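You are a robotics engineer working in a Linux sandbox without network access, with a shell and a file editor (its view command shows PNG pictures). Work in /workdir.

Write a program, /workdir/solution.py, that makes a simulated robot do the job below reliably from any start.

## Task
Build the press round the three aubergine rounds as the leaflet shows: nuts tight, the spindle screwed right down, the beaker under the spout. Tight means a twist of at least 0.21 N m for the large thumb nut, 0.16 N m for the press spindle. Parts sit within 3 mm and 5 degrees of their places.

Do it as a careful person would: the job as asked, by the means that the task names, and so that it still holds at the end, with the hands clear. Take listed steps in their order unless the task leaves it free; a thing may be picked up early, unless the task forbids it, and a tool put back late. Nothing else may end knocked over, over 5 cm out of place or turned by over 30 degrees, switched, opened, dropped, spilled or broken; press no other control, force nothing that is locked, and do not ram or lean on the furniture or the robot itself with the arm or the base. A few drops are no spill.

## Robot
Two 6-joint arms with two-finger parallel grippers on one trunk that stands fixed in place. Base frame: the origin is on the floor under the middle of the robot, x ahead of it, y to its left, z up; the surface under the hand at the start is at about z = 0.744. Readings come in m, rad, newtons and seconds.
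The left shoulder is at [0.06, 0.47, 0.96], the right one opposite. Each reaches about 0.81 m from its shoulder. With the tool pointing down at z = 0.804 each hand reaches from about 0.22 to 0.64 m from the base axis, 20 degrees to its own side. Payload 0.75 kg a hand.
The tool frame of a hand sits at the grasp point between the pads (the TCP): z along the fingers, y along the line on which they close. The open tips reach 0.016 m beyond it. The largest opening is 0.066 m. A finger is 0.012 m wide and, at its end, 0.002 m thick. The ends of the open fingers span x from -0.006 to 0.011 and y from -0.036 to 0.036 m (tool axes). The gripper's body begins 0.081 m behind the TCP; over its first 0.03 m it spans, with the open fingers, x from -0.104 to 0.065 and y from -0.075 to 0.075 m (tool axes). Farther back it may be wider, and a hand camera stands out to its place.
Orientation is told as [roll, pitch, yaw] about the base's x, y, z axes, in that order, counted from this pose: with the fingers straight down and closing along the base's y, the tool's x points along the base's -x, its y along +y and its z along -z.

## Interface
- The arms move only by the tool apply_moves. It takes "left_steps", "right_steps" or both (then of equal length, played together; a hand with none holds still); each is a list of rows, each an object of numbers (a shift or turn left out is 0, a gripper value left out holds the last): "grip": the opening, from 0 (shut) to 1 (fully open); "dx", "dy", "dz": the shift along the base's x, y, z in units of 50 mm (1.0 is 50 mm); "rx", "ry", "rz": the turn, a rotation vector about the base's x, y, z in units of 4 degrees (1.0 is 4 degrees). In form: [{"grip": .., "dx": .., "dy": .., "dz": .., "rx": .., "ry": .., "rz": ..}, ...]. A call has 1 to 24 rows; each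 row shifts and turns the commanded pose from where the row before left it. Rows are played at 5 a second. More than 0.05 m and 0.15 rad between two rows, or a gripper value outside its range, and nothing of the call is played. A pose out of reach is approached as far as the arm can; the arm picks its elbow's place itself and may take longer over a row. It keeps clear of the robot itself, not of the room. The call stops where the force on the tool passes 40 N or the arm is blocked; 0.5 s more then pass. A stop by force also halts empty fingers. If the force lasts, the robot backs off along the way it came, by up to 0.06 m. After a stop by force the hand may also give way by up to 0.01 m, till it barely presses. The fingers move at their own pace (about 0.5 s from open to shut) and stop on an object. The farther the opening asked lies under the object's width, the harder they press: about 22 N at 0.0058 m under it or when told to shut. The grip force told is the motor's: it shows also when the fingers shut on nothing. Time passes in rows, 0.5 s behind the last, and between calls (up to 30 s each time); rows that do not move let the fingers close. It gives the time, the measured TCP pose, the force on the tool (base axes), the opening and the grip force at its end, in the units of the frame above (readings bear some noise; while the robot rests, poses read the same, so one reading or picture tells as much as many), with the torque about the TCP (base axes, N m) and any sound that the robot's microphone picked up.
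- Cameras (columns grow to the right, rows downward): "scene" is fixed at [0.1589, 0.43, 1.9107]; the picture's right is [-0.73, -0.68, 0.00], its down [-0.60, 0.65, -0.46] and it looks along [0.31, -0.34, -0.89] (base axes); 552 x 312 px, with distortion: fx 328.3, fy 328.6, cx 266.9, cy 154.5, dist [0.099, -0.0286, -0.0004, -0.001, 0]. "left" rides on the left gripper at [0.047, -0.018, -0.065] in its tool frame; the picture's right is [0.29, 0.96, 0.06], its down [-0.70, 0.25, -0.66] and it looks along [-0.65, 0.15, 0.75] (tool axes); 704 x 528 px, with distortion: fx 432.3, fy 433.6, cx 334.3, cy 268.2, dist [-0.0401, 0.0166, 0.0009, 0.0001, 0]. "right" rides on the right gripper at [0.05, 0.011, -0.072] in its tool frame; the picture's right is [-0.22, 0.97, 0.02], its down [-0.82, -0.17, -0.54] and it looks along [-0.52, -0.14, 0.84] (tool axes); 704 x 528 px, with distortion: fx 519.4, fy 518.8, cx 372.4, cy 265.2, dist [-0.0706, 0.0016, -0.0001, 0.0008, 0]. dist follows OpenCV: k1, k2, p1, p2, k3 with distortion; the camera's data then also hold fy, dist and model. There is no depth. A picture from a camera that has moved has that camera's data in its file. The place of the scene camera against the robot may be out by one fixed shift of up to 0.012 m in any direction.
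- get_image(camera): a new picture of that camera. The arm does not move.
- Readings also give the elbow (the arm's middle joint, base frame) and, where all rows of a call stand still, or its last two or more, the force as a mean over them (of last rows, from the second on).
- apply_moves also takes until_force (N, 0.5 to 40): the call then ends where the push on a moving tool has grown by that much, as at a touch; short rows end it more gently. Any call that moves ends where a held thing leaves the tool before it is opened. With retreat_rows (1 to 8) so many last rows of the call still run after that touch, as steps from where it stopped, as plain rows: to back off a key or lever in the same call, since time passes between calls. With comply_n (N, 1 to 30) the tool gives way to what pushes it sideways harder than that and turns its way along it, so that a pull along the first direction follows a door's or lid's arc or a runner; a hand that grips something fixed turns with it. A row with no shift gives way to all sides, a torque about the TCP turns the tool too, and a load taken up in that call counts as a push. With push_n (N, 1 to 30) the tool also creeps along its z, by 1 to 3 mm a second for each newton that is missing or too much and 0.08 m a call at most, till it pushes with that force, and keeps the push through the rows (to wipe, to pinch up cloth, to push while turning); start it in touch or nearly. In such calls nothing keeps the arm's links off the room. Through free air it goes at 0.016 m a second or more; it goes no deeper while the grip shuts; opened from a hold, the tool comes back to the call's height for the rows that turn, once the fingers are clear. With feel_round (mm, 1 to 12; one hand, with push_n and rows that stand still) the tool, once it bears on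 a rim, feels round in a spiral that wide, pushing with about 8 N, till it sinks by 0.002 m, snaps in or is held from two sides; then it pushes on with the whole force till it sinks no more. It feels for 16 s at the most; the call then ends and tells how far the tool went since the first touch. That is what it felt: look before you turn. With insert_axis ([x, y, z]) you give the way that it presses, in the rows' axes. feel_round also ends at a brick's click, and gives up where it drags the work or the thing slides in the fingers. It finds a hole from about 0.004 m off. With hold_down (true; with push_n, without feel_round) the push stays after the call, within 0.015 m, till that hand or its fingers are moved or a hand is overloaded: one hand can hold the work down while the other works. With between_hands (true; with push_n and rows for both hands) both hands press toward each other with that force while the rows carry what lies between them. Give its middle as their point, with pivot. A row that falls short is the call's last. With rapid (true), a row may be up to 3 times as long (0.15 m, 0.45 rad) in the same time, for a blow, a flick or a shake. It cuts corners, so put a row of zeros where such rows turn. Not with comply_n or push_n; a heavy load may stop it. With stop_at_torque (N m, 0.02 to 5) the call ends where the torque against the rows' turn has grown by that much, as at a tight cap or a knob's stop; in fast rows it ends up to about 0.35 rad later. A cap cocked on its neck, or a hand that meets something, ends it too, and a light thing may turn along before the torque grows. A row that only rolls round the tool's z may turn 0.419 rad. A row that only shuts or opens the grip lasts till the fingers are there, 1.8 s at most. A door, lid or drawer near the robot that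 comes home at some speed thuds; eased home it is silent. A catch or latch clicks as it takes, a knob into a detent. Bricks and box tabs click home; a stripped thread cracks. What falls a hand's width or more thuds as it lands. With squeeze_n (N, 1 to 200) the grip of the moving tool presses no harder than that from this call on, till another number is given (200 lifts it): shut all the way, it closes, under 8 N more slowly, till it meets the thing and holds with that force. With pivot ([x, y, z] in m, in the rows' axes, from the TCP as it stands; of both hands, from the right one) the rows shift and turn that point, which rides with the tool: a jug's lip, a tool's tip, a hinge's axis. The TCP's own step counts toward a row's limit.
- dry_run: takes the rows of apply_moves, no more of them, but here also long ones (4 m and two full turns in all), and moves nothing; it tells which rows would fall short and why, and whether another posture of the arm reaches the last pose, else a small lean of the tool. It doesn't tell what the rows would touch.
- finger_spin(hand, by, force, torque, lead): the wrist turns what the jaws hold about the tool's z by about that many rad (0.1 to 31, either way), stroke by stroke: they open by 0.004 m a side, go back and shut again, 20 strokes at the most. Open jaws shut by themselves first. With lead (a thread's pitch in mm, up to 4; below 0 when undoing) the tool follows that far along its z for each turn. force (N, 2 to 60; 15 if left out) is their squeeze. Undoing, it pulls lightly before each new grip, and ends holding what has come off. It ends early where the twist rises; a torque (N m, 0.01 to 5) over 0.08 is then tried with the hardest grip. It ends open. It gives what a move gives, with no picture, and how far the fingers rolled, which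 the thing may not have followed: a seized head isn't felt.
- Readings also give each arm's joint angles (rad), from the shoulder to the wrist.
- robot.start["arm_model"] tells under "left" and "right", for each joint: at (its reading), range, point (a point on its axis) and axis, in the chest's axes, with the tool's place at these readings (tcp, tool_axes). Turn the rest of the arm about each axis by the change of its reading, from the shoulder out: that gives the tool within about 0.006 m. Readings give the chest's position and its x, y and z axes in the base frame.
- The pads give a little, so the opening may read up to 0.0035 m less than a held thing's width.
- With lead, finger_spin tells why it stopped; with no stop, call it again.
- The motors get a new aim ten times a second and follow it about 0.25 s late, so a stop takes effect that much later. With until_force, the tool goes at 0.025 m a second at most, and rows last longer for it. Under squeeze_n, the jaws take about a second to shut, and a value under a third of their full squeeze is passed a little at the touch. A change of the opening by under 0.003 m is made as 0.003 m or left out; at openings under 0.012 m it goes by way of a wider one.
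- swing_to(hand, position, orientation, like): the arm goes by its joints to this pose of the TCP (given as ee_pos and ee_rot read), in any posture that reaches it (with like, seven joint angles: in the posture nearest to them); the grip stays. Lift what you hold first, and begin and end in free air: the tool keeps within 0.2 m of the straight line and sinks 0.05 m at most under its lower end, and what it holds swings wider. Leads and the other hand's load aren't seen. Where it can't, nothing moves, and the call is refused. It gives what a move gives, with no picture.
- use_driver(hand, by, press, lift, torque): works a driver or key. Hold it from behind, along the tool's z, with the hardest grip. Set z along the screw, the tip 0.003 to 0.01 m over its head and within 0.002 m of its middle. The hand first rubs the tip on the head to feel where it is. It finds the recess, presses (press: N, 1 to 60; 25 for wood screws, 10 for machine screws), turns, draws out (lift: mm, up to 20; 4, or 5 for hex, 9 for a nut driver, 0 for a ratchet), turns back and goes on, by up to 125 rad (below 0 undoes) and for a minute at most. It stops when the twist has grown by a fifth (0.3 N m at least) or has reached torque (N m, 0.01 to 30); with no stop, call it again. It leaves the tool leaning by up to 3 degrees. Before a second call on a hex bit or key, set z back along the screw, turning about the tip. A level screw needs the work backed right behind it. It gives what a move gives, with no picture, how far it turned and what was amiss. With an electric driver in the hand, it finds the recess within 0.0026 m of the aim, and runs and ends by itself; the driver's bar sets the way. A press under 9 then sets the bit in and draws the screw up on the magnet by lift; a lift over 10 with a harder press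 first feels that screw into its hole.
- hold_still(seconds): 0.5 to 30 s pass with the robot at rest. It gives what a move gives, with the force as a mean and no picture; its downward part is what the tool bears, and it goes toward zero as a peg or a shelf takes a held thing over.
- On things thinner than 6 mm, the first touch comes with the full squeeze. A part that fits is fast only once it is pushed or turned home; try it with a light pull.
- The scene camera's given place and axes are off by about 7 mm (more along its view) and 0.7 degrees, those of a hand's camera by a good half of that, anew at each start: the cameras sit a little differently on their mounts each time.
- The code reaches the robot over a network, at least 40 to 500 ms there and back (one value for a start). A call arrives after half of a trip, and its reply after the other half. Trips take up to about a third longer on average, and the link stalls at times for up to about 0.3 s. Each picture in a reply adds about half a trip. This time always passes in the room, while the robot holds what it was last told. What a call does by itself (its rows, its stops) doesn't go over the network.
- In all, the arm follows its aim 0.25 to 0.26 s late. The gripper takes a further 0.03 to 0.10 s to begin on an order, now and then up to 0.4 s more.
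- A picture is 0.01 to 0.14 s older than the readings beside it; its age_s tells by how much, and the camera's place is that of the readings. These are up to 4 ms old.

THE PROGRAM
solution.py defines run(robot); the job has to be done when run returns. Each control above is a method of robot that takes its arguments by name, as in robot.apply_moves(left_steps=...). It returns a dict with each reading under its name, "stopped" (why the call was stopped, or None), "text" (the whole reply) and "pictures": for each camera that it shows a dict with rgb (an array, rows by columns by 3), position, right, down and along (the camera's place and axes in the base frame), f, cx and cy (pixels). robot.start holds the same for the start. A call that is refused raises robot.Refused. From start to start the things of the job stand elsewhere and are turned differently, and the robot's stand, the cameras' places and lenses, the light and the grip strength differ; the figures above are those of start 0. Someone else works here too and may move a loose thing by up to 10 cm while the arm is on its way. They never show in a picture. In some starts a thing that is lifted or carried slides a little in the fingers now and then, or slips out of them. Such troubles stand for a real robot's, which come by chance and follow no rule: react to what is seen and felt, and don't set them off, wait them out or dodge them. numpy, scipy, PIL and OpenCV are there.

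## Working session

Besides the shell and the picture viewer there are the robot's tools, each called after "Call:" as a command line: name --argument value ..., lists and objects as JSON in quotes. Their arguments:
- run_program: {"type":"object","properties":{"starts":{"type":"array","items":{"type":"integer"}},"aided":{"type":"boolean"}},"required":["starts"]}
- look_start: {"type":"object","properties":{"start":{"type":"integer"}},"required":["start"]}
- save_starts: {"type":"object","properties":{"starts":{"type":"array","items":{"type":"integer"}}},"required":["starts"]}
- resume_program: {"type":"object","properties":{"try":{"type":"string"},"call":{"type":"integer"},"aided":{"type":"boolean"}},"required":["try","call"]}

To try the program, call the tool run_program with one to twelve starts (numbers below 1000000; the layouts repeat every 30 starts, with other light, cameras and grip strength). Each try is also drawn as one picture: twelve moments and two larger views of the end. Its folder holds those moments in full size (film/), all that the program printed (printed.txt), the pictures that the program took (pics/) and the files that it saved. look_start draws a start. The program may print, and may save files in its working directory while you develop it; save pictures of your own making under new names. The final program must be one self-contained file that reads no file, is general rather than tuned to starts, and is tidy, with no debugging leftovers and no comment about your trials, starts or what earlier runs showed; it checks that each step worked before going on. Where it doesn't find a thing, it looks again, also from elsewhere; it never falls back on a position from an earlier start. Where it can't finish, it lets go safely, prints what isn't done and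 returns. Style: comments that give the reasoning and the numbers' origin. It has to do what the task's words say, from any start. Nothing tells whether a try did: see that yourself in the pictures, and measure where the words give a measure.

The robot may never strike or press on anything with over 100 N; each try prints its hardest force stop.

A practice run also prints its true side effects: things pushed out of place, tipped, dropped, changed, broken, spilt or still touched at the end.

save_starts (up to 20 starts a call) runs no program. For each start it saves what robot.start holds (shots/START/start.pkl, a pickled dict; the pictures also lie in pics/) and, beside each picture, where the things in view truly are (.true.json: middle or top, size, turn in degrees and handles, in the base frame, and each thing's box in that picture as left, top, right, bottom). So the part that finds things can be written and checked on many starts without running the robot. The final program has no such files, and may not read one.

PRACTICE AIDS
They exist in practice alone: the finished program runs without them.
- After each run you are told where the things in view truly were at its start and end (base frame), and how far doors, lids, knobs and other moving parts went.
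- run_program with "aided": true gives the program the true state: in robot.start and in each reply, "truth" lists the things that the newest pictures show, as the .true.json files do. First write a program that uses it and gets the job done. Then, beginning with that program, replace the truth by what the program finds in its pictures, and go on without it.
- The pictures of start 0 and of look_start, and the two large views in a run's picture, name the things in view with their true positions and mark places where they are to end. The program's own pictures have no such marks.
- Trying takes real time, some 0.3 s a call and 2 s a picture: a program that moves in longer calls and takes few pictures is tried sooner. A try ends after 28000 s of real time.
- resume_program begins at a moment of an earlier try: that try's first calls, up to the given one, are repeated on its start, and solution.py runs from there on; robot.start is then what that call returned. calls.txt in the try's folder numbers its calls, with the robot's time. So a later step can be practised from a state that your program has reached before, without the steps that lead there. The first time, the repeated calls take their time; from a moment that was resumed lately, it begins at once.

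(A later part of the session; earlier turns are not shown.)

```bash
cd /workdir && python3 -c "
import cv2,numpy as np
ims=[cv2.imread(f'shots/{i}/pics/000_scene.png') for i in range(12,30)]
cv2.imwrite('tmp/b.png',np.vstack([np.hstack(ims[3*j:3*j+3]) for j in range(6)]))
"
cat > solution.py <<'EOF'
import numpy as np, pickle, time
from scipy.spatial.transform import Rotation as Rot
R0=np.diag([-1.,1,-1])
def pose(r,h):
    return np.array(r[h+'_ee_pos']), Rot.from_euler('xyz',r[h+'_ee_rot']).as_matrix()@R0
def run(robot):
    st={'r':robot.start}
    log=[]
    def go(h,p,rpy,**kw):
        p0,Ra=pose(st['r'],h)
        Rb=Rot.from_euler('xyz',rpy).as_matrix()@R0
        d=np.array(p)-p0; w=Rot.from_matrix(Rb@Ra.T).as_rotvec()
        n=int(max(np.linalg.norm(d)/0.04,np.linalg.norm(w)/0.12))+1
        row=dict(zip(['dx','dy','dz','rx','ry','rz'],map(float,np.r_[d/n/0.05,np.degrees(w)/n/4])))
        t=time.time()
        r=robot.apply_moves(**{h+'_steps':[row]*n},**kw)
        st['r']=r
        print(h,p,rpy,'->',r[h+'_ee_pos'],r[h+'_ee_rot'],r['stopped'],list(r['pictures']),time.time()-t, r['clock'])
        return r
    def pic(h):
        t=time.time()
        r=robot.get_image(camera=h)
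        print('pic',h,time.time()-t,list(r.keys()))
        log.append(r)
        return r
    print(robot.start.get('truth'))
    r=go('left',[0.45,0.3,1.05],[0,0,0]); print(r['text'])
    r=pic('left'); print(r['text']); print(r.get('truth'))
    go('left',[0.6,0.3,1.0],[0,0,0]); r=pic('left'); print(r.get('truth'))
    go('left',[0.6,0.15,1.05],[0,-0.4,-0.3]); pic('left')
    go('left',[0.68,0.15,1.0],[0,-0.6,-0.1]); pic('left')
    go('left',[0.68,0.05,1.0],[0,-0.6,-0.3]); pic('left')
    go('left',[0.52,0.05,1.02],[0,0,0]); r=pic('left'); print(r.get('truth'))
    go('left',[0.35,0.4,1.05],[0,0,0])
    go('right',[0.6,-0.05,1.08],[0,-0.4,0.3]); pic('right')
    go('right',[0.66,-0.03,1.02],[0,-0.7,0.3]); pic('right')
    go('right',[0.52,0.0,1.02],[0,0,0.]); r=pic('right'); print(r.get('truth'))
    pickle.dump(log,open('log.pkl','wb'))
EOF
```

```text
(no output)
```

Call:
run_program --starts '[0]' --aided true

```text
start 0: the program ran to its end; ended at 15 s after 19 calls; force stops 0; side effects: none; picture: runs/004_start0/film.png
truly, at the start (base frame, m): aubergine round middle [0.483, -0.12, 0.764], turned -15.0 degrees; aubergine round middle [0.494, -0.216, 0.764], turned -85.0 degrees; aubergine round middle [0.502, -0.3, 0.764], turned -85.0 degrees; post sleeve middle [0.552, -0.322, 0.779], turned 158.0 degrees; post sleeve middle [0.656, -0.395, 0.768], turned 140.0 degrees; press hoop middle [0.688, -0.216, 0.762], turned -90.0 degrees; press stave middle [0.455, 0.201, 0.803], turned 95.0 degrees; press stave middle [0.45, 0.257, 0.803], turned 95.0 degrees; press stave middle [0.42, 0.312, 0.803], turned 110.0 degrees; press stave middle [0.44, 0.37, 0.803], turned -85.0 degrees; press stave middle [0.496, 0.212, 0.803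], turned 90.0 degrees; press stave middle [0.54, 0.253, 0.803], turned 114.0 degrees; press stave middle [0.508, 0.319, 0.803], turned 92.0 degrees; press stave middle [0.525, 0.376, 0.803], turned 103.0 degrees; pressing plate middle [0.571, -0.185, 0.774], turned 66.0 degrees; press crossbar middle [0.614, 0.328, 0.763], turned -85.0 degrees
truly, at the end (base frame, m): aubergine round middle [0.483, -0.12, 0.764], turned -15.0 degrees; aubergine round middle [0.494, -0.216, 0.764], turned -85.0 degrees; aubergine round middle [0.502, -0.3, 0.764], turned -85.0 degrees; post sleeve middle [0.552, -0.322, 0.779], turned 158.0 degrees; press hoop middle [0.688, -0.216, 0.762], turned -90.0 degrees; press stave middle [0.455, 0.201, 0.803], turned 95.0 degrees; press stave middle [0.45, 0.257, 0.803], turned 95.0 degrees; press stave middle [0.496, 0.212, 0.803], turned 90.0 degrees; press stave middle [0.54, 0.253, 0.803], turned 114.0 degrees; press stave middle [0.525, 0.376, 0.803], turned 103.0 degrees; pressing plate middle [0.571, -0.185, 0.774], turned 66.0 degrees; press crossbar middle [0.614, 0.328, 0.763], turned -85.0 degrees; drip beaker middle [0.598, -0.116, 0.773], turned -124.0 degrees; large thumb nut middle [0.627, 0.189, 0.763], turned 46.0 degrees; large thumb nut middle [0.674, 0.258, 0.763], turned -138.0 degrees; press spindle middle [0.702, 0.418, 0.767], turned 6.0 degrees
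ht [0.52, 0.0, 1.02] [0, 0, 0.0] -> [0.4935, -0.0811, 1.0327] [0.01, -0.232, 0.183] None [] 0.6191918849945068 14.7
pic right 0.7860870361328125 ['stopped', 'text', 'taken', 'truth', 'pictures']
[{'name': 'aubergine round', 'centre': [0.483, -0.12, 0.764], 'size': [0.055, 0.055, 0.017], 'yaw': -15.0, 'tilt': 0, 'foot_top_z': [0.756, 0.773]}, {'name': 'aubergine round', 'centre': [0.494, -0.216, 0.764], 'size': [0.055, 0.055, 0.017], 'yaw': -85.0, 'tilt': 0, 'foot_top_z': [0.756, 0.773]}, {'name': 'aubergine round', 'centre': [0.502, -0.3, 0.764], 'size': [0.055, 0.055, 0.017], 'yaw': -85.0, 'tilt': 0, 'foot_top_z': [0.756, 0.773]}, {'name': 'post sleeve', 'centre': [0.552, -0.322, 0.779], 'size': [0.024, 0.024, 0.047], 'yaw': 158.0, 'tilt': 0, 'foot_top_z': [0.756, 0.803]}, {'name': 'post sleeve', 'centre': [0.656, -0.395, 0.768], 'size': [0.024, 0.024, 0.047], 'yaw': 140.0, 'tilt': 0, 'foot_top_z': [0.744, 0.791]}, {'name': 'press hoop', 'centre': [0.688, -0.216, 0.762], 'size': [0.188, 0.111, 0.013], 'yaw': -90.0, 'tilt': 0, 'foot_top_z': [0.756, 0.769]}, {'name': 'press stave', 'centre': [0.455, 0.201, 0.803], 'size': [0.024, 0.011, 0.094], 'yaw': 95.0, 'tilt': 0, 'foot_top_z': [0.756, 0.85]}, {'name': 'press stave', 'centre': [0.45, 0.257, 0.803], 'size': [0.024, 0.011, 0.094], 'yaw': 95.0, 'tilt': 0, 'foot_top_z': [0.756, 0.85]}, {'name': 'press stave', 'centre': [0.42, 0.312, 0.803], 'size': [0.024, 0.011, 0.094], 'yaw': 110.0, 'tilt': 0, 'foot_top_z': [0.756, 0.85]}, {'name': 'press stave', 'centre': [0.44, 0.37, 0.803], 'size': [0.024, 0.011, 0.094], 'yaw': -85.0, 'tilt': 0, 'foot_top_z': [0.756, 0.85]}, {'name': 'press stave', 'centre': [0.496, 0.212, 0.803], 'size': [0.024, 0.011, 0.094], 'yaw': 90.0, 'tilt': 0, 'foot_top_z': [0.756, 0.85]}, {'name': 'press stave',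 'centre': [0.54, 0.253, 0.803], 'size': [0.024, 0.011, 0.094], 'yaw': 114.0, 'tilt': 0, 'foot_top_z': [0.756, 0.85]}, {'name': 'press stave', 'centre': [0.508, 0.319, 0.803], 'size': [0.024, 0.011, 0.094], 'yaw': 92.0, 'tilt': 0, 'foot_top_z': [0.756, 0.85]}, {'name': 'press stave', 'centre': [0.525, 0.376, 0.803], 'size': [0.024, 0.011, 0.094], 'yaw': 103.0, 'tilt': 0, 'foot_top_z': [0.756, 0.85]}, {'name': 'pressing plate', 'centre': [0.571, -0.185, 0.774], 'size': [0.07, 0.07, 0.038], 'yaw': 66.0, 'tilt': 0, 'foot_top_z': [0.756, 0.793]}, {'name': 'press crossbar', 'centre': [0.614, 0.328, 0.763], 'size': [0.194, 0.03, 0.015], 'yaw': -85.0, 'tilt': 0, 'foot_top_z': [0.756, 0.771]}]
```

View /workdir/tmp/b.png

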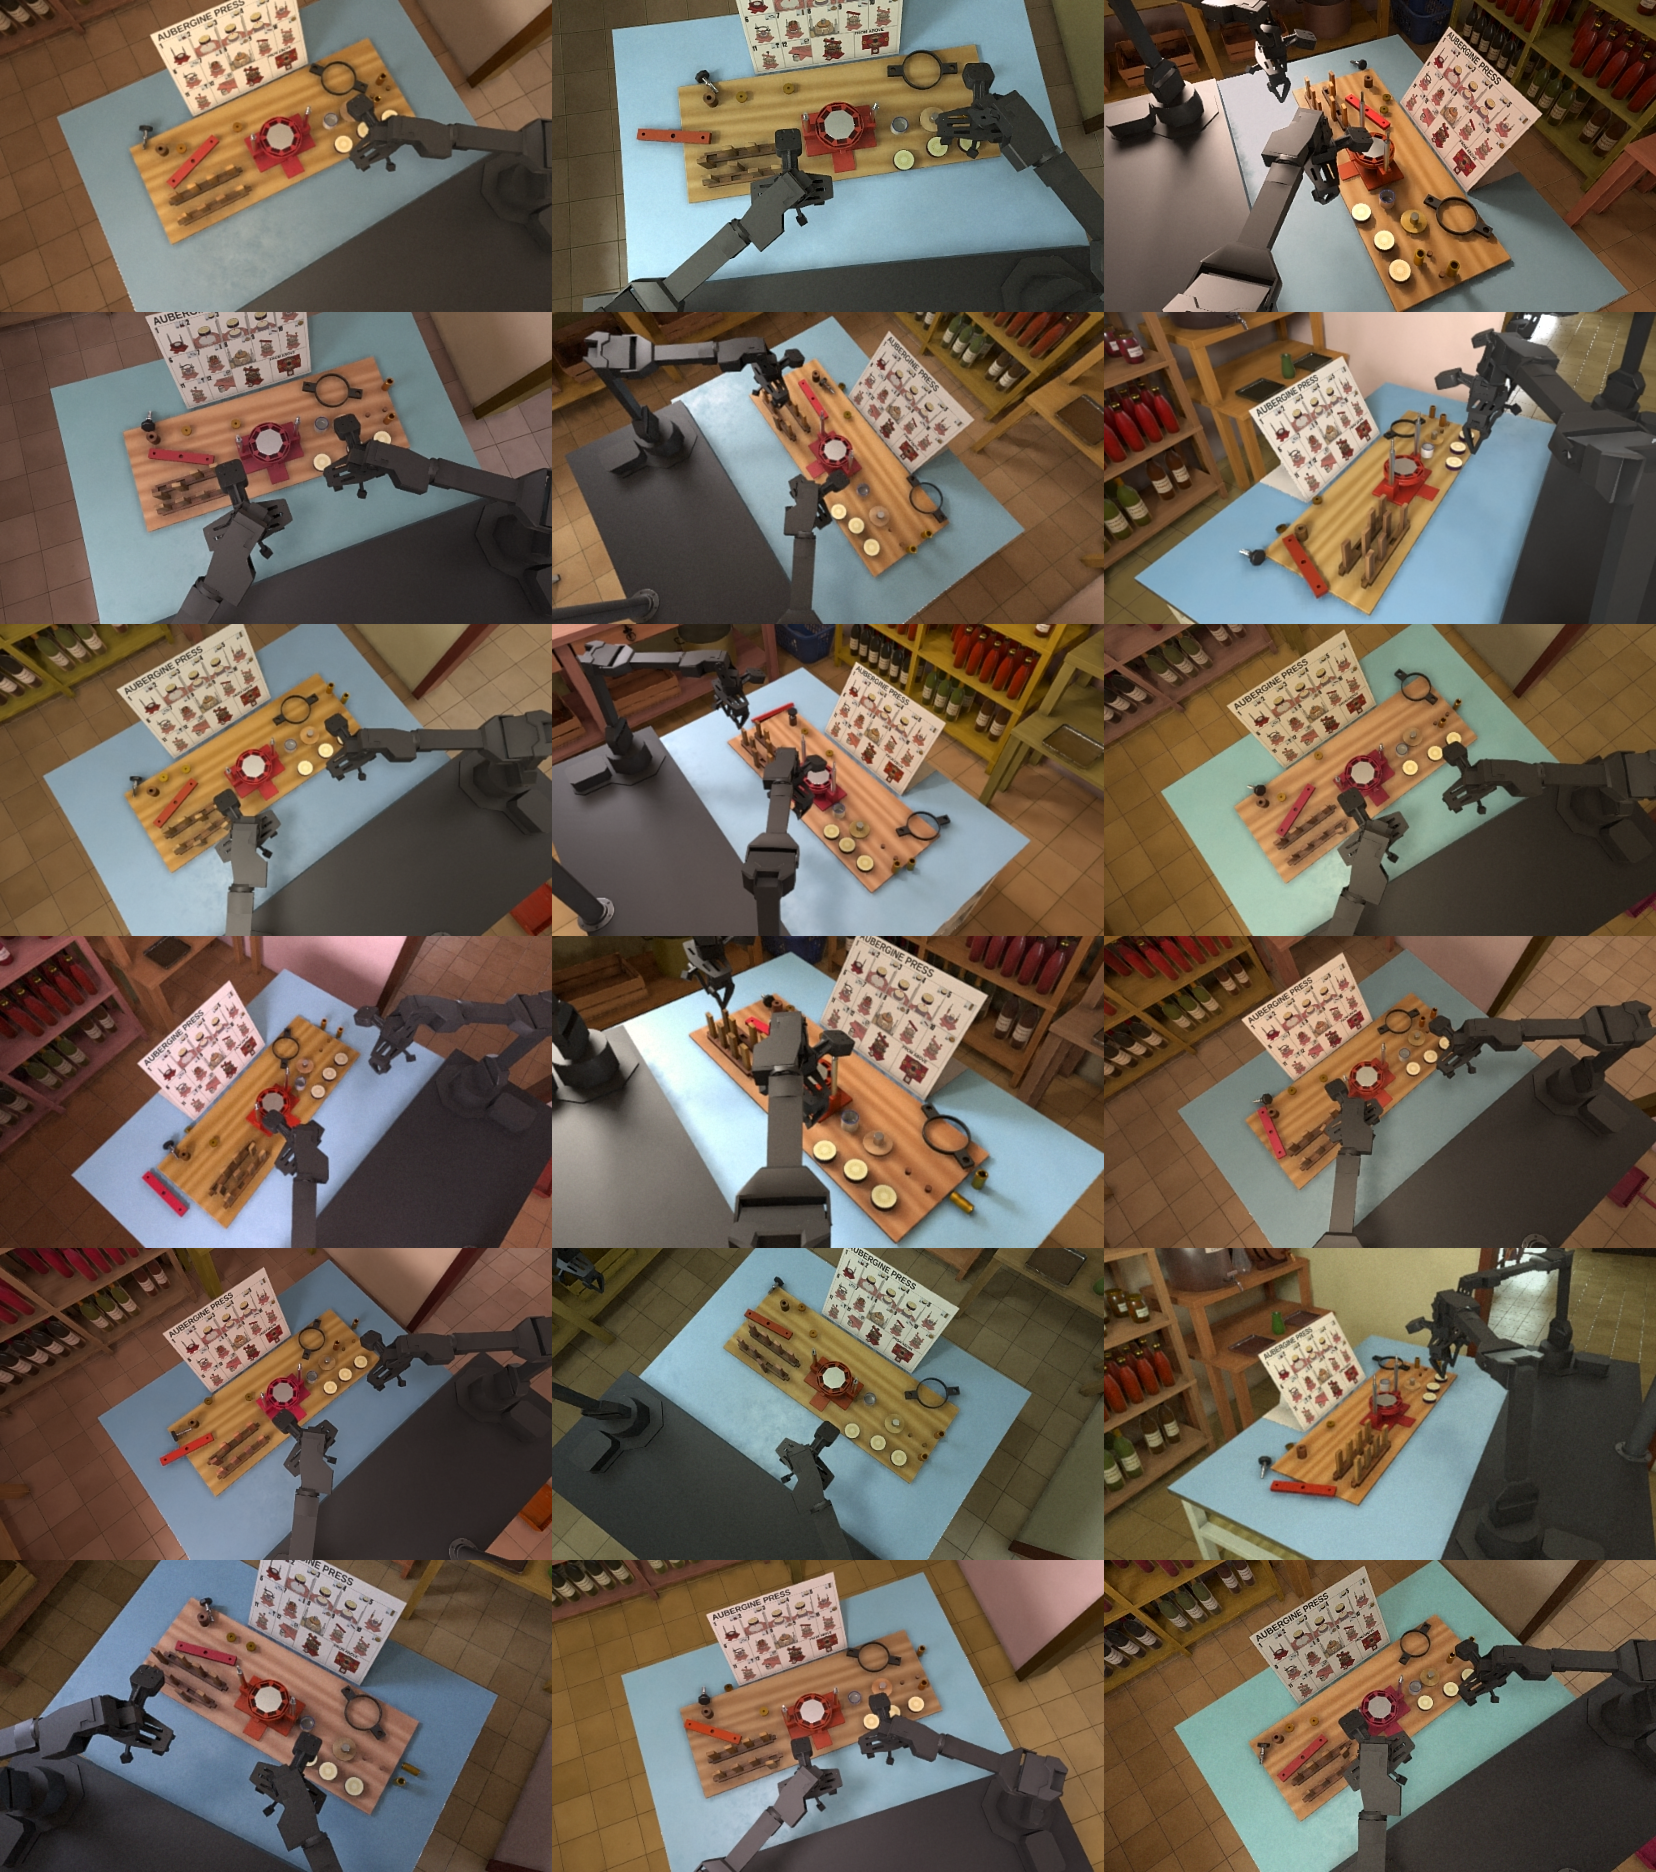

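```bash
cd /workdir && ls -R runs/004_start0 | head -60; cut -c1-400 runs/004_start0/printed.txt; cat runs/004_start0/calls.txt | cut -c1-200
```

```text
runs/004_start0:
calls.txt
film
film.png
log.pkl
pics
printed.txt
solution.py

runs/004_start0/film:
00_0s.png
01_0s.png
02_6s.png
03_6s.png
04_6s.png
05_6s.png
06_11s.png
07_11s.png
08_11s.png
09_11s.png
10_15s.png
11_15s.png

runs/004_start0/pics:
000_left.json
000_left.png
000_right.json
000_right.png
000_scene.json
000_scene.png
002_left.json
002_left.png
004_left.json
004_left.png
007_left.json
007_left.png
009_left.json
009_left.png
011_left.json
011_left.png
013_left.json
013_left.png
017_right.json
017_right.png
019_right.json
019_right.png
021_right.json
021_right.png
[{'name': 'aubergine round', 'centre': [0.483, -0.12, 0.764], 'size': [0.055, 0.055, 0.017], 'yaw': -15.0, 'tilt': 0, 'foot_top_z': [0.756, 0.773]}, {'name': 'aubergine round', 'centre': [0.494, -0.216, 0.764], 'size': [0.055, 0.055, 0.017], 'yaw': -85.0, 'tilt': 0, 'foot_top_z': [0.756, 0.773]}, {'name': 'aubergine round', 'centre': [0.502, -0.3, 0.764], 'size': [0.055, 0.055, 0.017], 'yaw': -85.
left [0.45, 0.3, 1.05] [0, 0, 0] -> [0.4495, 0.3037, 1.0487] [0.009, 0.002, -0.003] None [] 2.3304944038391113 3.0
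clock: 3.0
left_ee_pos: [0.4495, 0.3037, 1.0487]
left_ee_rot: [0.009, 0.002, -0.003]
left_contact_force: [-11.8, 5.2, -6.2]
left_torque: [-0.2, -0.33, -0.06]
left_opening: 0.066
left_grip_force: 0.1
left_joint angles: [0.407, 0.223, 0.0, 1.314, -0.007, 1.607, 0.401]
left_elbow: [0.175, 0.4211, 1.2389]
right_ee_pos: [0.3283, -0.1338, 0.9957]
right_ee_rot: [-0.012, 0.005, 0.002]
right_contact_force: [-2.4, -3.5, -1.7]
right_torque: [0.28, -0.18, 0.02]
right_opening: 0.066
right_grip_force: 0.0
right_joint angles: [0.899, 0.262, 0.0, 1.438, -0.002, 1.454, 0.897]
right_elbow: [0.1439, -0.3639, 1.234]
left joints allow a turn about the tool's z of: [3.316, -2.618]
chest position: [0.0, -0.0001, 0.9599]
chest axes: [[1.0, 0.0, 0.0], [0.0, 1.0, 0.0], [0.0, 0.0, 1.0]]
pic left 0.8141434192657471 ['stopped', 'text', 'taken', 'truth', 'pictures']
taken
[{'name': 'aubergine round', 'centre': [0.483, -0.12, 0.764], 'size': [0.055, 0.055, 0.017], 'yaw': -15.0, 'tilt': 0, 'foot_top_z': [0.756, 0.773]}, {'name': 'aubergine round', 'centre': [0.494, -0.216, 0.764], 'size': [0.055, 0.055, 0.017], 'yaw': -85.0, 'tilt': 0, 'foot_top_z': [0.756, 0.773]}, {'name': 'aubergine round', 'centre': [0.502, -0.3, 0.764], 'size': [0.055, 0.055, 0.017], 'yaw': -85.
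left [0.6, 0.3, 1.0] [0, 0, 0] -> [0.587, 0.2963, 1.0015] [0.009, 0.0, 0.0] None [] 1.3507800102233887 4.7
pic left 0.8352060317993164 ['stopped', 'text', 'taken', 'truth', 'pictures']
[{'name': 'aubergine round', 'centre': [0.483, -0.12, 0.764], 'size': [0.055, 0.055, 0.017], 'yaw': -15.0, 'tilt': 0, 'foot_top_z': [0.756, 0.773]}, {'name': 'aubergine round', 'centre': [0.494, -0.216, 0.764], 'size': [0.055, 0.055, 0.017], 'yaw': -85.0, 'tilt': 0, 'foot_top_z': [0.756, 0.773]}, {'name': 'aubergine round', 'centre': [0.502, -0.3, 0.764], 'size': [0.055, 0.055, 0.017], 'yaw': -85.
left [0.6, 0.15, 1.05] [0, -0.4, -0.3] -> [0.5917, 0.2399, 1.0135] [-0.007, -0.147, -0.117] None [] 0.9974842071533203 6.0
pic left 0.8600258827209473 ['stopped', 'text', 'taken', 'truth', 'pictures']
left [0.68, 0.15, 1.0] [0, -0.6, -0.1] -> [0.6041, 0.2252, 1.013] [-0.011, -0.228, -0.117] None [] 0.6898925304412842 6.8
pic left 0.8323965072631836 ['stopped', 'text', 'taken', 'truth', 'pictures']
left [0.68, 0.05, 1.0] [0, -0.6, -0.3] -> [0.6067, 0.2183, 1.014] [-0.012, -0.255, -0.126] None [] 0.70186448097229 7.6
pic left 0.8013641834259033 ['stopped', 'text', 'taken', 'truth', 'pictures']
left [0.52, 0.05, 1.02] [0, 0, 0] -> [0.6034, 0.2116, 1.0137] [-0.012, -0.257, -0.127] None [] 0.6570117473602295 8.4
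pic left 0.7025134563446045 ['stopped', 'text', 'taken', 'truth', 'pictures']
[{'name': 'aubergine round', 'centre': [0.483, -0.12, 0.764], 'size': [0.055, 0.055, 0.017], 'yaw': -15.0, 'tilt': 0, 'foot_top_z': [0.756, 0.773]}, {'name': 'aubergine round', 'centre': [0.494, -0.216, 0.764], 'size': [0.055, 0.055, 0.017], 'yaw': -85.0, 'tilt': 0, 'foot_top_z': [0.756, 0.773]}, {'name': 'aubergine round', 'centre': [0.502, -0.3, 0.764], 'size': [0.055, 0.055, 0.017], 'yaw': -85.
left [0.35, 0.4, 1.05] [0, 0, 0] -> [0.5516, 0.3133, 1.0663] [0.018, 0.019, -0.011] stopped in row 8 (left hand): the arm was blocked; the commanded pose is now the measured one [] 2.3458855152130127 11.4
right [0.6, -0.05, 1.08] [0, -0.4, 0.3] -> [0.4875, -0.0839, 1.0407] [0.011, -0.218, 0.18] None [] 1.5688261985778809 13.0
pic right 0.6617863178253174 ['stopped', 'text', 'taken', 'truth', 'pictures']
right [0.66, -0.03, 1.02] [0, -0.7, 0.3] -> [0.4932, -0.0812, 1.0328] [0.009, -0.231, 0.183] None [] 0.650794267654419 13.8
pic right 0.6896169185638428 ['stopped', 'text', 'taken', 'truth', 'pictures']
right [0.52, 0.0, 1.02] [0, 0, 0.0] -> [0.4935, -0.0811, 1.0327] [0.01, -0.232, 0.183] None [] 0.6191918849945068 14.7
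pic right 0.7860870361328125 ['stopped', 'text', 'taken', 'truth', 'pictures']
[{'name': 'aubergine round', 'centre': [0.483, -0.12, 0.764], 'size': [0.055, 0.055, 0.017], 'yaw': -15.0, 'tilt': 0, 'foot_top_z': [0.756, 0.773]}, {'name': 'aubergine round', 'centre': [0.494, -0.216, 0.764], 'size': [0.055, 0.055, 0.017], 'yaw': -85.0, 'tilt': 0, 'foot_top_z': [0.756, 0.773]}, {'name': 'aubergine round', 'centre': [0.502, -0.3, 0.764], 'size': [0.055, 0.055, 0.017], 'yaw': -85.
1 3.0 s apply_moves
2 3.0 s get_image
3 4.7 s apply_moves
4 4.8 s get_image
5 6.0 s apply_moves
6 6.0 s get_image
7 6.8 s apply_moves
8 6.8 s get_image
9 7.6 s apply_moves
10 7.7 s get_image
11 8.4 s apply_moves
12 8.5 s get_image
13 11.4 s apply_moves
14 13.0 s apply_moves
15 13.1 s get_image
16 13.8 s apply_moves
17 13.9 s get_image
18 14.7 s apply_moves
19 14.7 s get_image
```

```bash
cd /workdir && cat > tile.py <<'EOF'
import sys,cv2,numpy as np
# usage: tile.py out cols scale [rot] files...
out=sys.argv[1]; cols=int(sys.argv[2]); sc=float(sys.argv[3]); fs=sys.argv[4:]
rot=fs[0]=='rot'
if rot: fs=fs[1:]
ims=[]
for f in fs:
    im=cv2.imread(f)
    if rot: im=im[::-1,::-1].copy()
    im=cv2.resize(im,None,fx=sc,fy=sc,interpolation=cv2.INTER_AREA if sc<1 else cv2.INTER_CUBIC)
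    cv2.putText(im,f.split('/')[-1][:-4],(4,14),0,0.5,(0,255,255),1)
    ims.append(im)
h=max(i.shape[0] for i in ims); w=max(i.shape[1] for i in ims)
rows=(len(ims)+cols-1)//cols
o=np.zeros((rows*h,cols*w,3),np.uint8)
for k,i in enumerate(ims): o[k//cols*h:k//cols*h+i.shape[0],k%cols*w:k%cols*w+i.shape[1]]=i
cv2.imwrite(out,o)
EOF
P=runs/004_start0/pics; python3 tile.py tmp/a.png 2 1 rot $P/002_left.png $P/004_left.png $P/011_left.png $P/019_right.png
```

```text
(no output)
```

View /workdir/tmp/a.png

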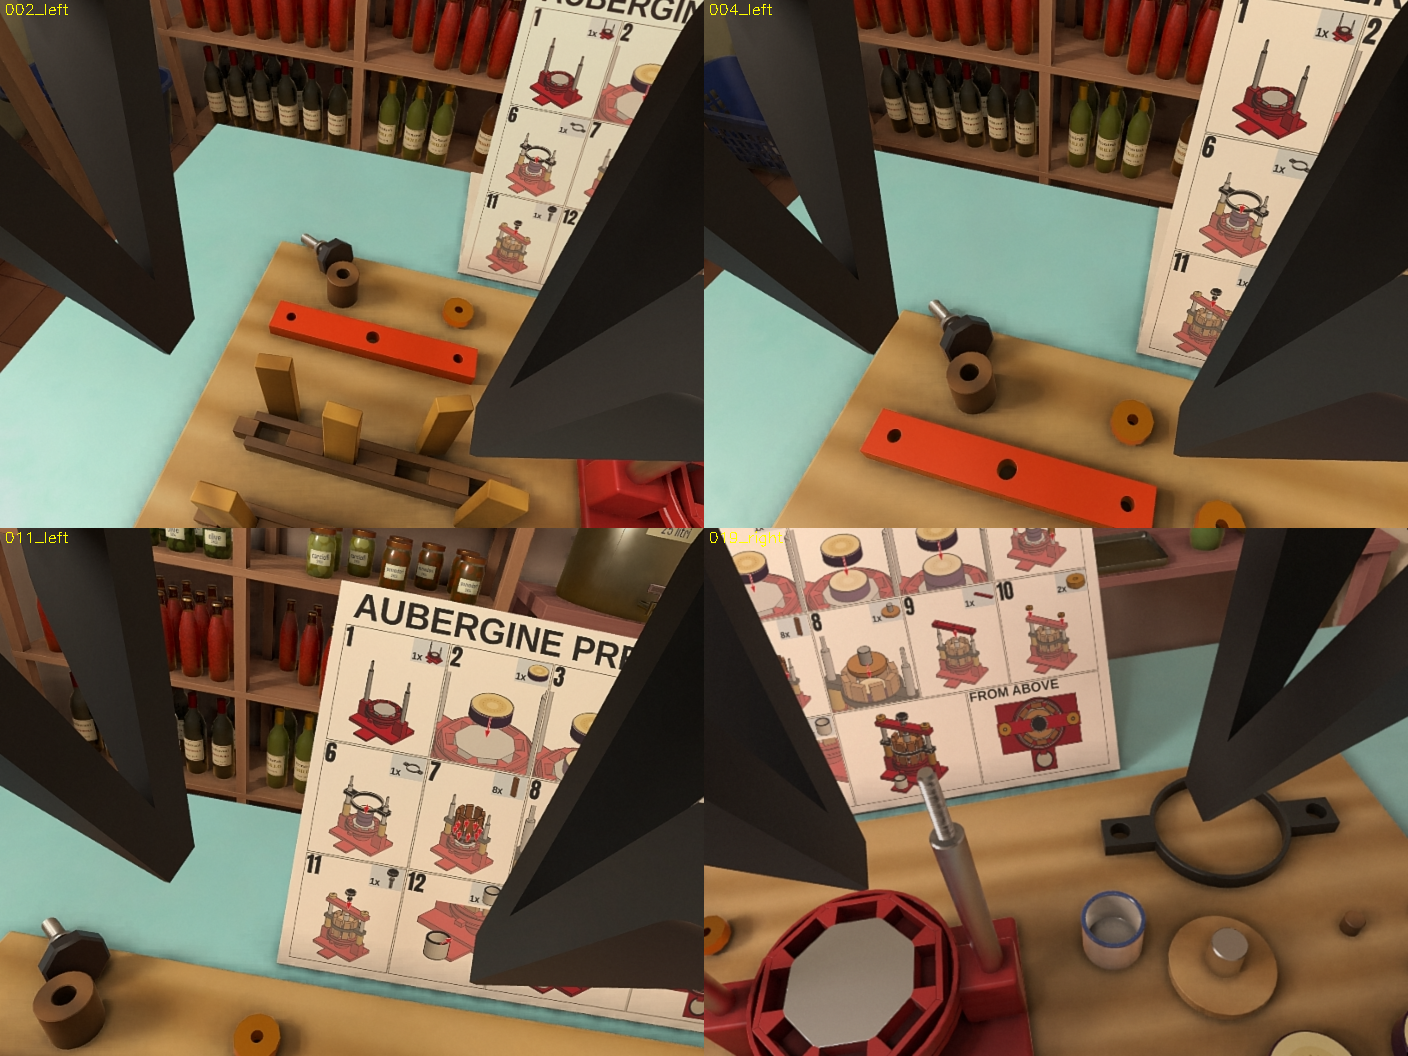

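View /workdir/runs/004_start0/film.png

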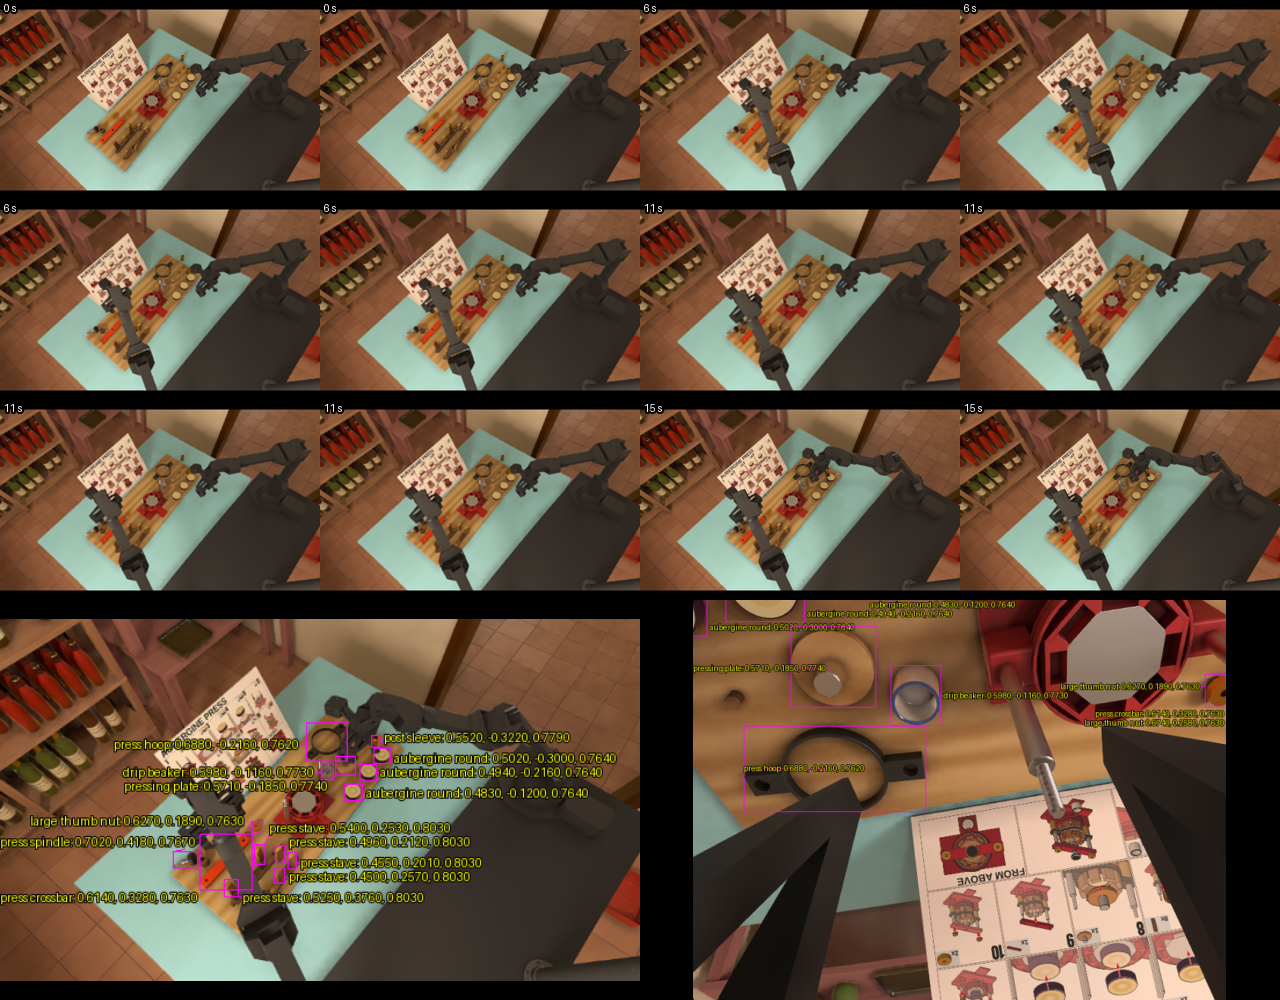

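```bash
cd /workdir && mkdir -p dev
cat > dev/x0.py <<'EOF'
import numpy as np, pickle, time
from scipy.spatial.transform import Rotation as Rot
R0=np.diag([-1.,1,-1])
L1,L2,L3,KINK=0.30594,0.3,0.1998,0.1974
def rv(v): return Rot.from_rotvec(v).as_matrix()
def Rz(a): return rv([0,0,a])
def Ry(a): return rv([0,a,0])
def Rx(a): return rv([a,0,0])
def lean(az,t,roll=0): return Rz(np.radians(az))@Ry(-np.radians(t))@R0@Rz(np.radians(roll))
M=np.array([[0,0,1.],[0,1,0],[-1,0,0]])
def ik(h,p,R):
    sg=1 if h=='right' else -1
    d=np.array(p)-L3*R[:,2]-[0.06,-0.47*sg,0.96]
    az=np.arctan2(d[1],d[0]); r=np.hypot(d[0],d[1])
    c=(d@d-L1*L1-L2*L2)/(2*L1*L2)
    if c>1: return None
    b=np.arccos(c); e1=np.arctan2(d[2],r)+np.arctan2(L2*np.sin(b),L1+L2*np.cos(b))
    F=Rz(az)@Ry(-(e1-b))
    a5,a6,a7=Rot.from_matrix(F.T@R@M.T).as_euler('XYX')
    return np.array([sg*az,np.pi/2-KINK-e1,b+KINK,sg*a5,a6,sg*a7])
def pose(r,h):
    return np.array(r[h+'_ee_pos']), Rot.from_euler('xyz',r[h+'_ee_rot']).as_matrix()@R0
class X:
    def __init__(s,robot):
        s.robot=robot; s.r=robot.start; s.cmd={h:pose(s.r,h) for h in('left','right')}; s.log=[]; s.n=0
    def go(s,h,p,R,grip=None,v=0.04,quiet=False,**kw):
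        p=np.array(p,float)
        q=ik(h,p,R)
        if q is None or q[2]<0.5 or abs(q[5])>3.0 or abs(q[3])>3 or q[4]>2.15:
            print('unreachable',h,p,q); return None
        p0,Ra=s.cmd[h]
        w0=p0-L3*Ra[:,2]; w1=p-L3*R[:,2]; w=Rot.from_matrix(R@Ra.T).as_rotvec()
        n=int(max(np.linalg.norm(p-p0)/v,np.linalg.norm(w1-w0)/v,np.linalg.norm(w)/0.11))+1
        rows=[]; last=p0
        for i in range(1,n+1):
            Ri=rv(w*i/n)@Ra; pi=w0+(w1-w0)*i/n+L3*Ri[:,2]
            row=dict(zip(['dx','dy','dz','rx','ry','rz'],map(float,np.r_[(pi-last)/0.05,np.degrees(w)/n/4]))); last=pi
            if grip is not None: row['grip']=grip
            rows.append(row)
        for i in range(0,n,24):
            r=s.robot.apply_moves(**{h+'_steps':rows[i:i+24]},**kw)
        s.r=r; s.cmd[h]=(p,R)
        pm,Rm=pose(r,h)
        if r['stopped']: s.cmd[h]=(pm,Rm)
        if not quiet: print(h,p.round(4),'err',((pm-p)*1000).round(1),np.degrees(Rot.from_matrix(Rm@R.T).as_rotvec()).round(1),'dq',(np.delete(r[h+'_joint angles'],2)-q).round(3),r['stopped'],r['clock'],r[h+'_contact_force'])
        return r
    def pic(s,h):
        r=s.robot.get_image(camera=h)
        s.log.append(dict(cam=h,pic=r['pictures'][h],truth=r.get('truth'),r={k:v for k,v in s.r.items() if k not in('pictures','truth')}))
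        return r
    def save(s):
        pickle.dump(s.log,open('log.pkl','wb'))
EOF
cat > dev/e1.py <<'EOF'
def run(robot):
    x=X(robot)
    def v(h,p,az,t,roll=0):
        if x.go(h,p,lean(az,t,roll)): x.pic(h)
    v('left',[0.4,0.3,1.05],-20,10)
    v('left',[0.62,0.16,1.02],-10,42)
    v('left',[0.62,0.07,1.02],-25,52)
    v('left',[0.5,0.08,1.05],-35,25)
    v('left',[0.45,0.12,0.95],-40,15)
    v('left',[0.42,0.04,0.95],0,15)
    v('left',[0.40,0.04,0.84],0,30)
    v('left',[0.40,0.04,0.82],0,50)
    v('left',[0.40,0.04,0.92],0,50)
    v('left',[0.42,0.15,1.05],-40,10,90)
    v('left',[0.5,0.08,1.04],-40,30,160)
    v('left',[0.55,0.05,1.0],-35,40,160)
    v('left',[0.55,0.3,0.95],-20,30,160)
    v('left',[0.68,0.4,0.88],-5,30,160)
    v('left',[0.66,0.24,0.86],-20,30,160)
    x.go('left',[0.55,0.3,1.0],lean(-20,10,90))
    v('left',[0.64,0.42,0.85],0,15,0)
    v('left',[0.68,0.50,0.83],-50,30,0)
    x.go('left',[0.45,0.55,1.05],lean(0,0,0))
    v('right',[0.55,-0.08,1.04],20,35)
    v('right',[0.64,-0.08,0.98],20,45)
    v('right',[0.48,-0.08,1.02],45,20)
    v('right',[0.48,-0.1,0.9],50,35)
    v('right',[0.42,0.0,0.88],10,35)
    v('right',[0.5,-0.2,0.9],0,0)
    v('right',[0.6,-0.22,0.86],0,5)
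    v('right',[0.5,-0.35,0.86],0,0)
    x.pic('scene')
    x.save()
EOF
cat dev/x0.py dev/e1.py > solution.py
```

```text
(no output)
```

Call:
run_program --starts '[0]' --aided true

```text
start 0: the program ran to its end; ended at 55 s after 53 calls; force stops 0; side effects: none; picture: runs/005_start0/film.png
truly, at the start (base frame, m): aubergine round middle [0.483, -0.12, 0.764], turned -15.0 degrees; aubergine round middle [0.494, -0.216, 0.764], turned -85.0 degrees; aubergine round middle [0.502, -0.3, 0.764], turned -85.0 degrees; post sleeve middle [0.552, -0.322, 0.779], turned 158.0 degrees; post sleeve middle [0.656, -0.395, 0.768], turned 140.0 degrees; press hoop middle [0.688, -0.216, 0.762], turned -90.0 degrees; press stave middle [0.455, 0.201, 0.803], turned 95.0 degrees; press stave middle [0.45, 0.257, 0.803], turned 95.0 degrees; press stave middle [0.42, 0.312, 0.803], turned 110.0 degrees; press stave middle [0.44, 0.37, 0.803], turned -85.0 degrees; press stave middle [0.496, 0.212, 0.803], turned 90.0 degrees; press stave middle [0.54, 0.253, 0.803], turned 114.0 degrees; press stave middle [0.508, 0.319, 0.803], turned 92.0 degrees; press stave middle [0.525, 0.376, 0.803], turned 103.0 degrees; pressing plate middle [0.571, -0.185, 0.774], turned 66.0 degrees; press crossbar middle [0.614, 0.328, 0.763], turned -85.0 degrees
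truly, at the end (base frame, m): aubergine round middle [0.482, -0.115, 0.764], turned -15.0 degrees; aubergine round middle [0.494, -0.211, 0.764], turned -85.0 degrees; aubergine round middle [0.501, -0.295, 0.764], turned -85.0 degrees; post sleeve middle [0.551, -0.317, 0.779], turned 158.0 degrees; post sleeve middle [0.656, -0.395, 0.768], turned 140.0 degrees; press hoop middle [0.687, -0.211, 0.762], turned -90.0 degrees; press stave middle [0.455, 0.207, 0.803], turned 95.0 degrees; press stave middle [0.45, 0.263, 0.803], turned 95.0 degrees; press stave middle [0.42, 0.318, 0.803], turned 110.0 degrees; press stave middle [0.439, 0.376, 0.803], turned -85.0 degrees; press stave middle [0.496, 0.218, 0.803], turned 90.0 degrees; press stave middle [0.529, 0.284, 0.8], turned 114.0 degrees; press stave middle [0.507, 0.329, 0.803], turned 93.0 degrees; press stave middle [0.525, 0.382, 0.803], turned 103.0 degrees; pressing plate middle [0.571, -0.179, 0.774], turned 66.0 degrees; press crossbar middle [0.614, 0.334, 0.763], turned -85.0 degrees
one 15.0 [0.3, 0.9, -7.0]
left [0.42 0.15 1.05] err [ 0.9 -0.2 -9.6] [ 0.   1.3 -0.1] dq [-0.008  0.015  0.008  0.015 -0.005 -0.01 ] None 19.8 [-6.0, 4.5, -6.4]
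left [0.5  0.08 1.04] err [ 0.1  4.3 -3.4] [ 0.7  1.9 -0.2] dq [-0.012  0.016 -0.023  0.02   0.042 -0.017] None 22.8 [-11.9, 11.4, -4.5]
left [0.55 0.05 1.  ] err [-0.8  4.9 -3.9] [ 1.   2.5 -0.7] dq [-0.014  0.013 -0.027  0.042  0.055 -0.045] None 23.9 [-13.9, 11.9, -3.5]
left [0.55 0.3  0.95] err [-2.6 -8.2 -7.6] [-1.2  2.5 -0.6] dq [ 0.005  0.026 -0.022  0.05   0.031 -0.027] None 25.9 [21.8, -28.0, 7.1]
left [0.68 0.4  0.88] err [-4.8 -0.7 -2.9] [-0.6  1.8 -0.7] dq [-0.004  0.005 -0.009  0.03   0.032 -0.033] None 27.5 [-17.0, 2.1, -0.3]
left [0.66 0.24 0.86] err [-2.2  5.7 -4.1] [-0.1  1.9 -0.3] dq [-0.013  0.008 -0.009  0.031  0.03  -0.034] None 29.2 [-18.5, 6.3, -0.1]
left [0.55 0.3  1.  ] err [  0.7   0.5 -20.5] [ 0.2  2.4 -0.6] dq [-0.007  0.041 -0.     0.013  0.001 -0.019] None 32.2 [-0.3, 0.1, -6.8]
left [0.64 0.42 0.85] err [-5.2 -0.1 -2.7] [ 1.   0.6 -0.1] dq [ 0.007 -0.005  0.02  -0.02   0.     0.011] None 36.4 [-15.3, 1.5, 0.8]
left [0.68 0.5  0.83] err [-3.1 -0.4 -3.8] [0.  0.1 0.6] dq [ 0.001 -0.008  0.029  0.002 -0.022 -0.001] None 38.8 [-20.3, -5.0, 1.4]
left [0.45 0.55 1.05] err [ 7.   0.1 -8.4] [ 0.5  0.6 -0.2] dq [ 0.008  0.032 -0.014 -0.01  -0.009  0.003] None 41.4 [12.7, 2.2, 3.1]
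right [ 0.55 -0.08  1.04] err [-4.2 -0.2 -3.7] [0.1 1.1 0.3] dq [-0.    -0.004  0.013  0.015  0.004 -0.006] None 43.4 [-16.3, -13.6, -5.9]
right [ 0.64 -0.08  0.98] err [-4.1 -0.9 -6.8] [-0.2  1.   0.7] dq [-0.003 -0.01   0.037  0.021 -0.012 -0.018] None 44.7 [-14.5, -11.4, -0.4]
right [ 0.48 -0.08  1.02] err [  3.4  -0.6 -18.8] [-0.5  1.8 -0.1] dq [-0.01   0.032  0.002  0.016 -0.005 -0.008] None 46.5 [17.2, 15.4, 4.6]
right [ 0.48 -0.1   0.9 ] err [ -2.4  -0.8 -12.8] [-0.9  2.1  0.9] dq [-0.005  0.029 -0.015  0.026  0.031 -0.032] None 48.0 [11.6, 10.0, -1.7]
right [0.42 0.   0.88] err [-1.4 -4.7 -1.4] [-0.1  0.3  0.9] dq [-0.006 -0.016  0.033  0.004 -0.023 -0.014] None 50.0 [-7.7, -15.7, 0.7]
right [ 0.5 -0.2  0.9] err [-1.7  0.6  1.1] [ 0.1 -0.2  0.2] dq [ 0.003 -0.007  0.009  0.    -0.006 -0.002] None 52.0 [-16.1, -10.5, -2.2]
right [ 0.6  -0.22  0.86] err [-3.5  0.4 -0.5] [0.7 0.7 0.3] dq [-0.003 -0.012  0.023  0.017 -0.006 -0.009] None 53.3 [-24.5, -11.8, -2.3]
right [ 0.5  -0.35  0.86] err [-3.4  4.  -9.3] [0.  1.6 0. ] dq [ 0.006  0.026 -0.007  0.009  0.009  0.003] None 54.9 [15.0, 4.2, -2.6]
```

```bash
cd /workdir && head -12 runs/005_start0/printed.txt; ls runs/005_start0/pics/*.png | tr '\n' ' '; P=runs/005_start0/pics; F=($(ls $P/*.png | tail -n +4)); python3 tile.py tmp/a.png 2 1.2 rot ${F[1]} ${F[2]} ${F[17]} ${F[18]}; python3 tile.py tmp/b.png 3 0.9 rot ${F[3]} ${F[4]} ${F[5]} ${F[6]} ${F[7]} ${F[8]} ${F[9]} ${F[10]} ${F[11]}
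```

```text
left [0.4  0.3  1.05] err [-0.9  4.3 -0.3] [ 0.3 -0.3  0.4] dq [-0.004 -0.008  0.01  -0.008 -0.003  0.002] None 2.8 [-8.5, 4.6, -5.7]
left [0.62 0.16 1.02] err [-3.   4.4 -7.8] [1.2 0.7 0.5] dq [ 0.002 -0.002  0.022 -0.018  0.007  0.012] None 4.8 [-14.2, 9.5, -2.6]
left [0.62 0.07 1.02] err [-0.3  5.8 -7.6] [0.9 0.7 1.1] dq [-0.     0.001  0.016 -0.027  0.01   0.028] None 6.0 [-15.1, 11.3, -2.2]
left [0.5  0.08 1.05] err [  4.9  -0.5 -25.4] [2.  0.7 0.7] dq [ 0.003  0.037  0.014 -0.023 -0.018  0.013] None 7.6 [9.4, -7.9, -1.0]
left [0.45 0.12 0.95] err [ -2.3  -0.3 -16.8] [2.1 0.7 0.1] dq [ 0.012  0.032  0.002 -0.024  0.003  0.018] None 8.9 [13.6, -12.1, 0.3]
left [0.42 0.04 0.95] err [-1.4  4.  -2.6] [ 1.3 -0.3 -0.1] dq [ 0.004 -0.003  0.015 -0.017  0.003  0.002] None 10.9 [-10.4, 16.6, -3.3]
left [0.4  0.04 0.84] err [-0.9  3.7  2.4] [ 1.3 -0.   0.9] dq [ 0.003  0.001 -0.008 -0.001  0.034  0.   ] None 12.3 [0.2, -1.7, 4.7]
left [0.4  0.04 0.82] err [0.2 1.6 1.4] [0.3 0.  0.6] dq [ 0.     0.001 -0.007  0.013  0.014 -0.011] None 13.8 [2.2, -2.2, 2.9]
left [0.4  0.04 0.92] err [ -0.5   5.5 -22.6] [2.9 0.5 0.4] dq [ 0.     0.044  0.003 -0.007  0.012  0.002] None 15.0 [0.3, 0.9, -7.0]
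left [0.42 0.15 1.05] err [ 0.9 -0.2 -9.6] [ 0.   1.3 -0.1] dq [-0.008  0.015  0.008  0.015 -0.005 -0.01 ] None 19.8 [-6.0, 4.5, -6.4]
left [0.5  0.08 1.04] err [ 0.1  4.3 -3.4] [ 0.7  1.9 -0.2] dq [-0.012  0.016 -0.023  0.02   0.042 -0.017] None 22.8 [-11.9, 11.4, -4.5]
left [0.55 0.05 1.  ] err [-0.8  4.9 -3.9] [ 1.   2.5 -0.7] dq [-0.014  0.013 -0.027  0.042  0.055 -0.045] None 23.9 [-13.9, 11.9, -3.5]
runs/005_start0/pics/000_left.png runs/005_start0/pics/000_right.png runs/005_start0/pics/000_scene.png runs/005_start0/pics/002_left.png runs/005_start0/pics/004_left.png runs/005_start0/pics/007_left.png runs/005_start0/pics/009_left.png runs/005_start0/pics/011_left.png runs/005_start0/pics/013_left.png runs/005_start0/pics/016_left.png runs/005_start0/pics/018_left.png runs/005_start0/pics/020_left.png runs/005_start0/pics/023_left.png runs/005_start0/pics/025_left.png runs/005_start0/pics/027_left.png runs/005_start0/pics/030_left.png runs/005_start0/pics/032_left.png runs/005_start0/pics/034_left.png runs/005_start0/pics/038_left.png runs/005_start0/pics/041_left.png runs/005_start0/pics/044_right.png runs/005_start0/pics/047_right.png runs/005_start0/pics/049_right.png runs/005_start0/pics/051_right.png runs/005_start0/pics/054_right.png runs/005_start0/pics/056_right.png runs/005_start0/pics/058_right.png runs/005_start0/pics/060_right.png runs/005_start0/pics/061_scene.png 
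```

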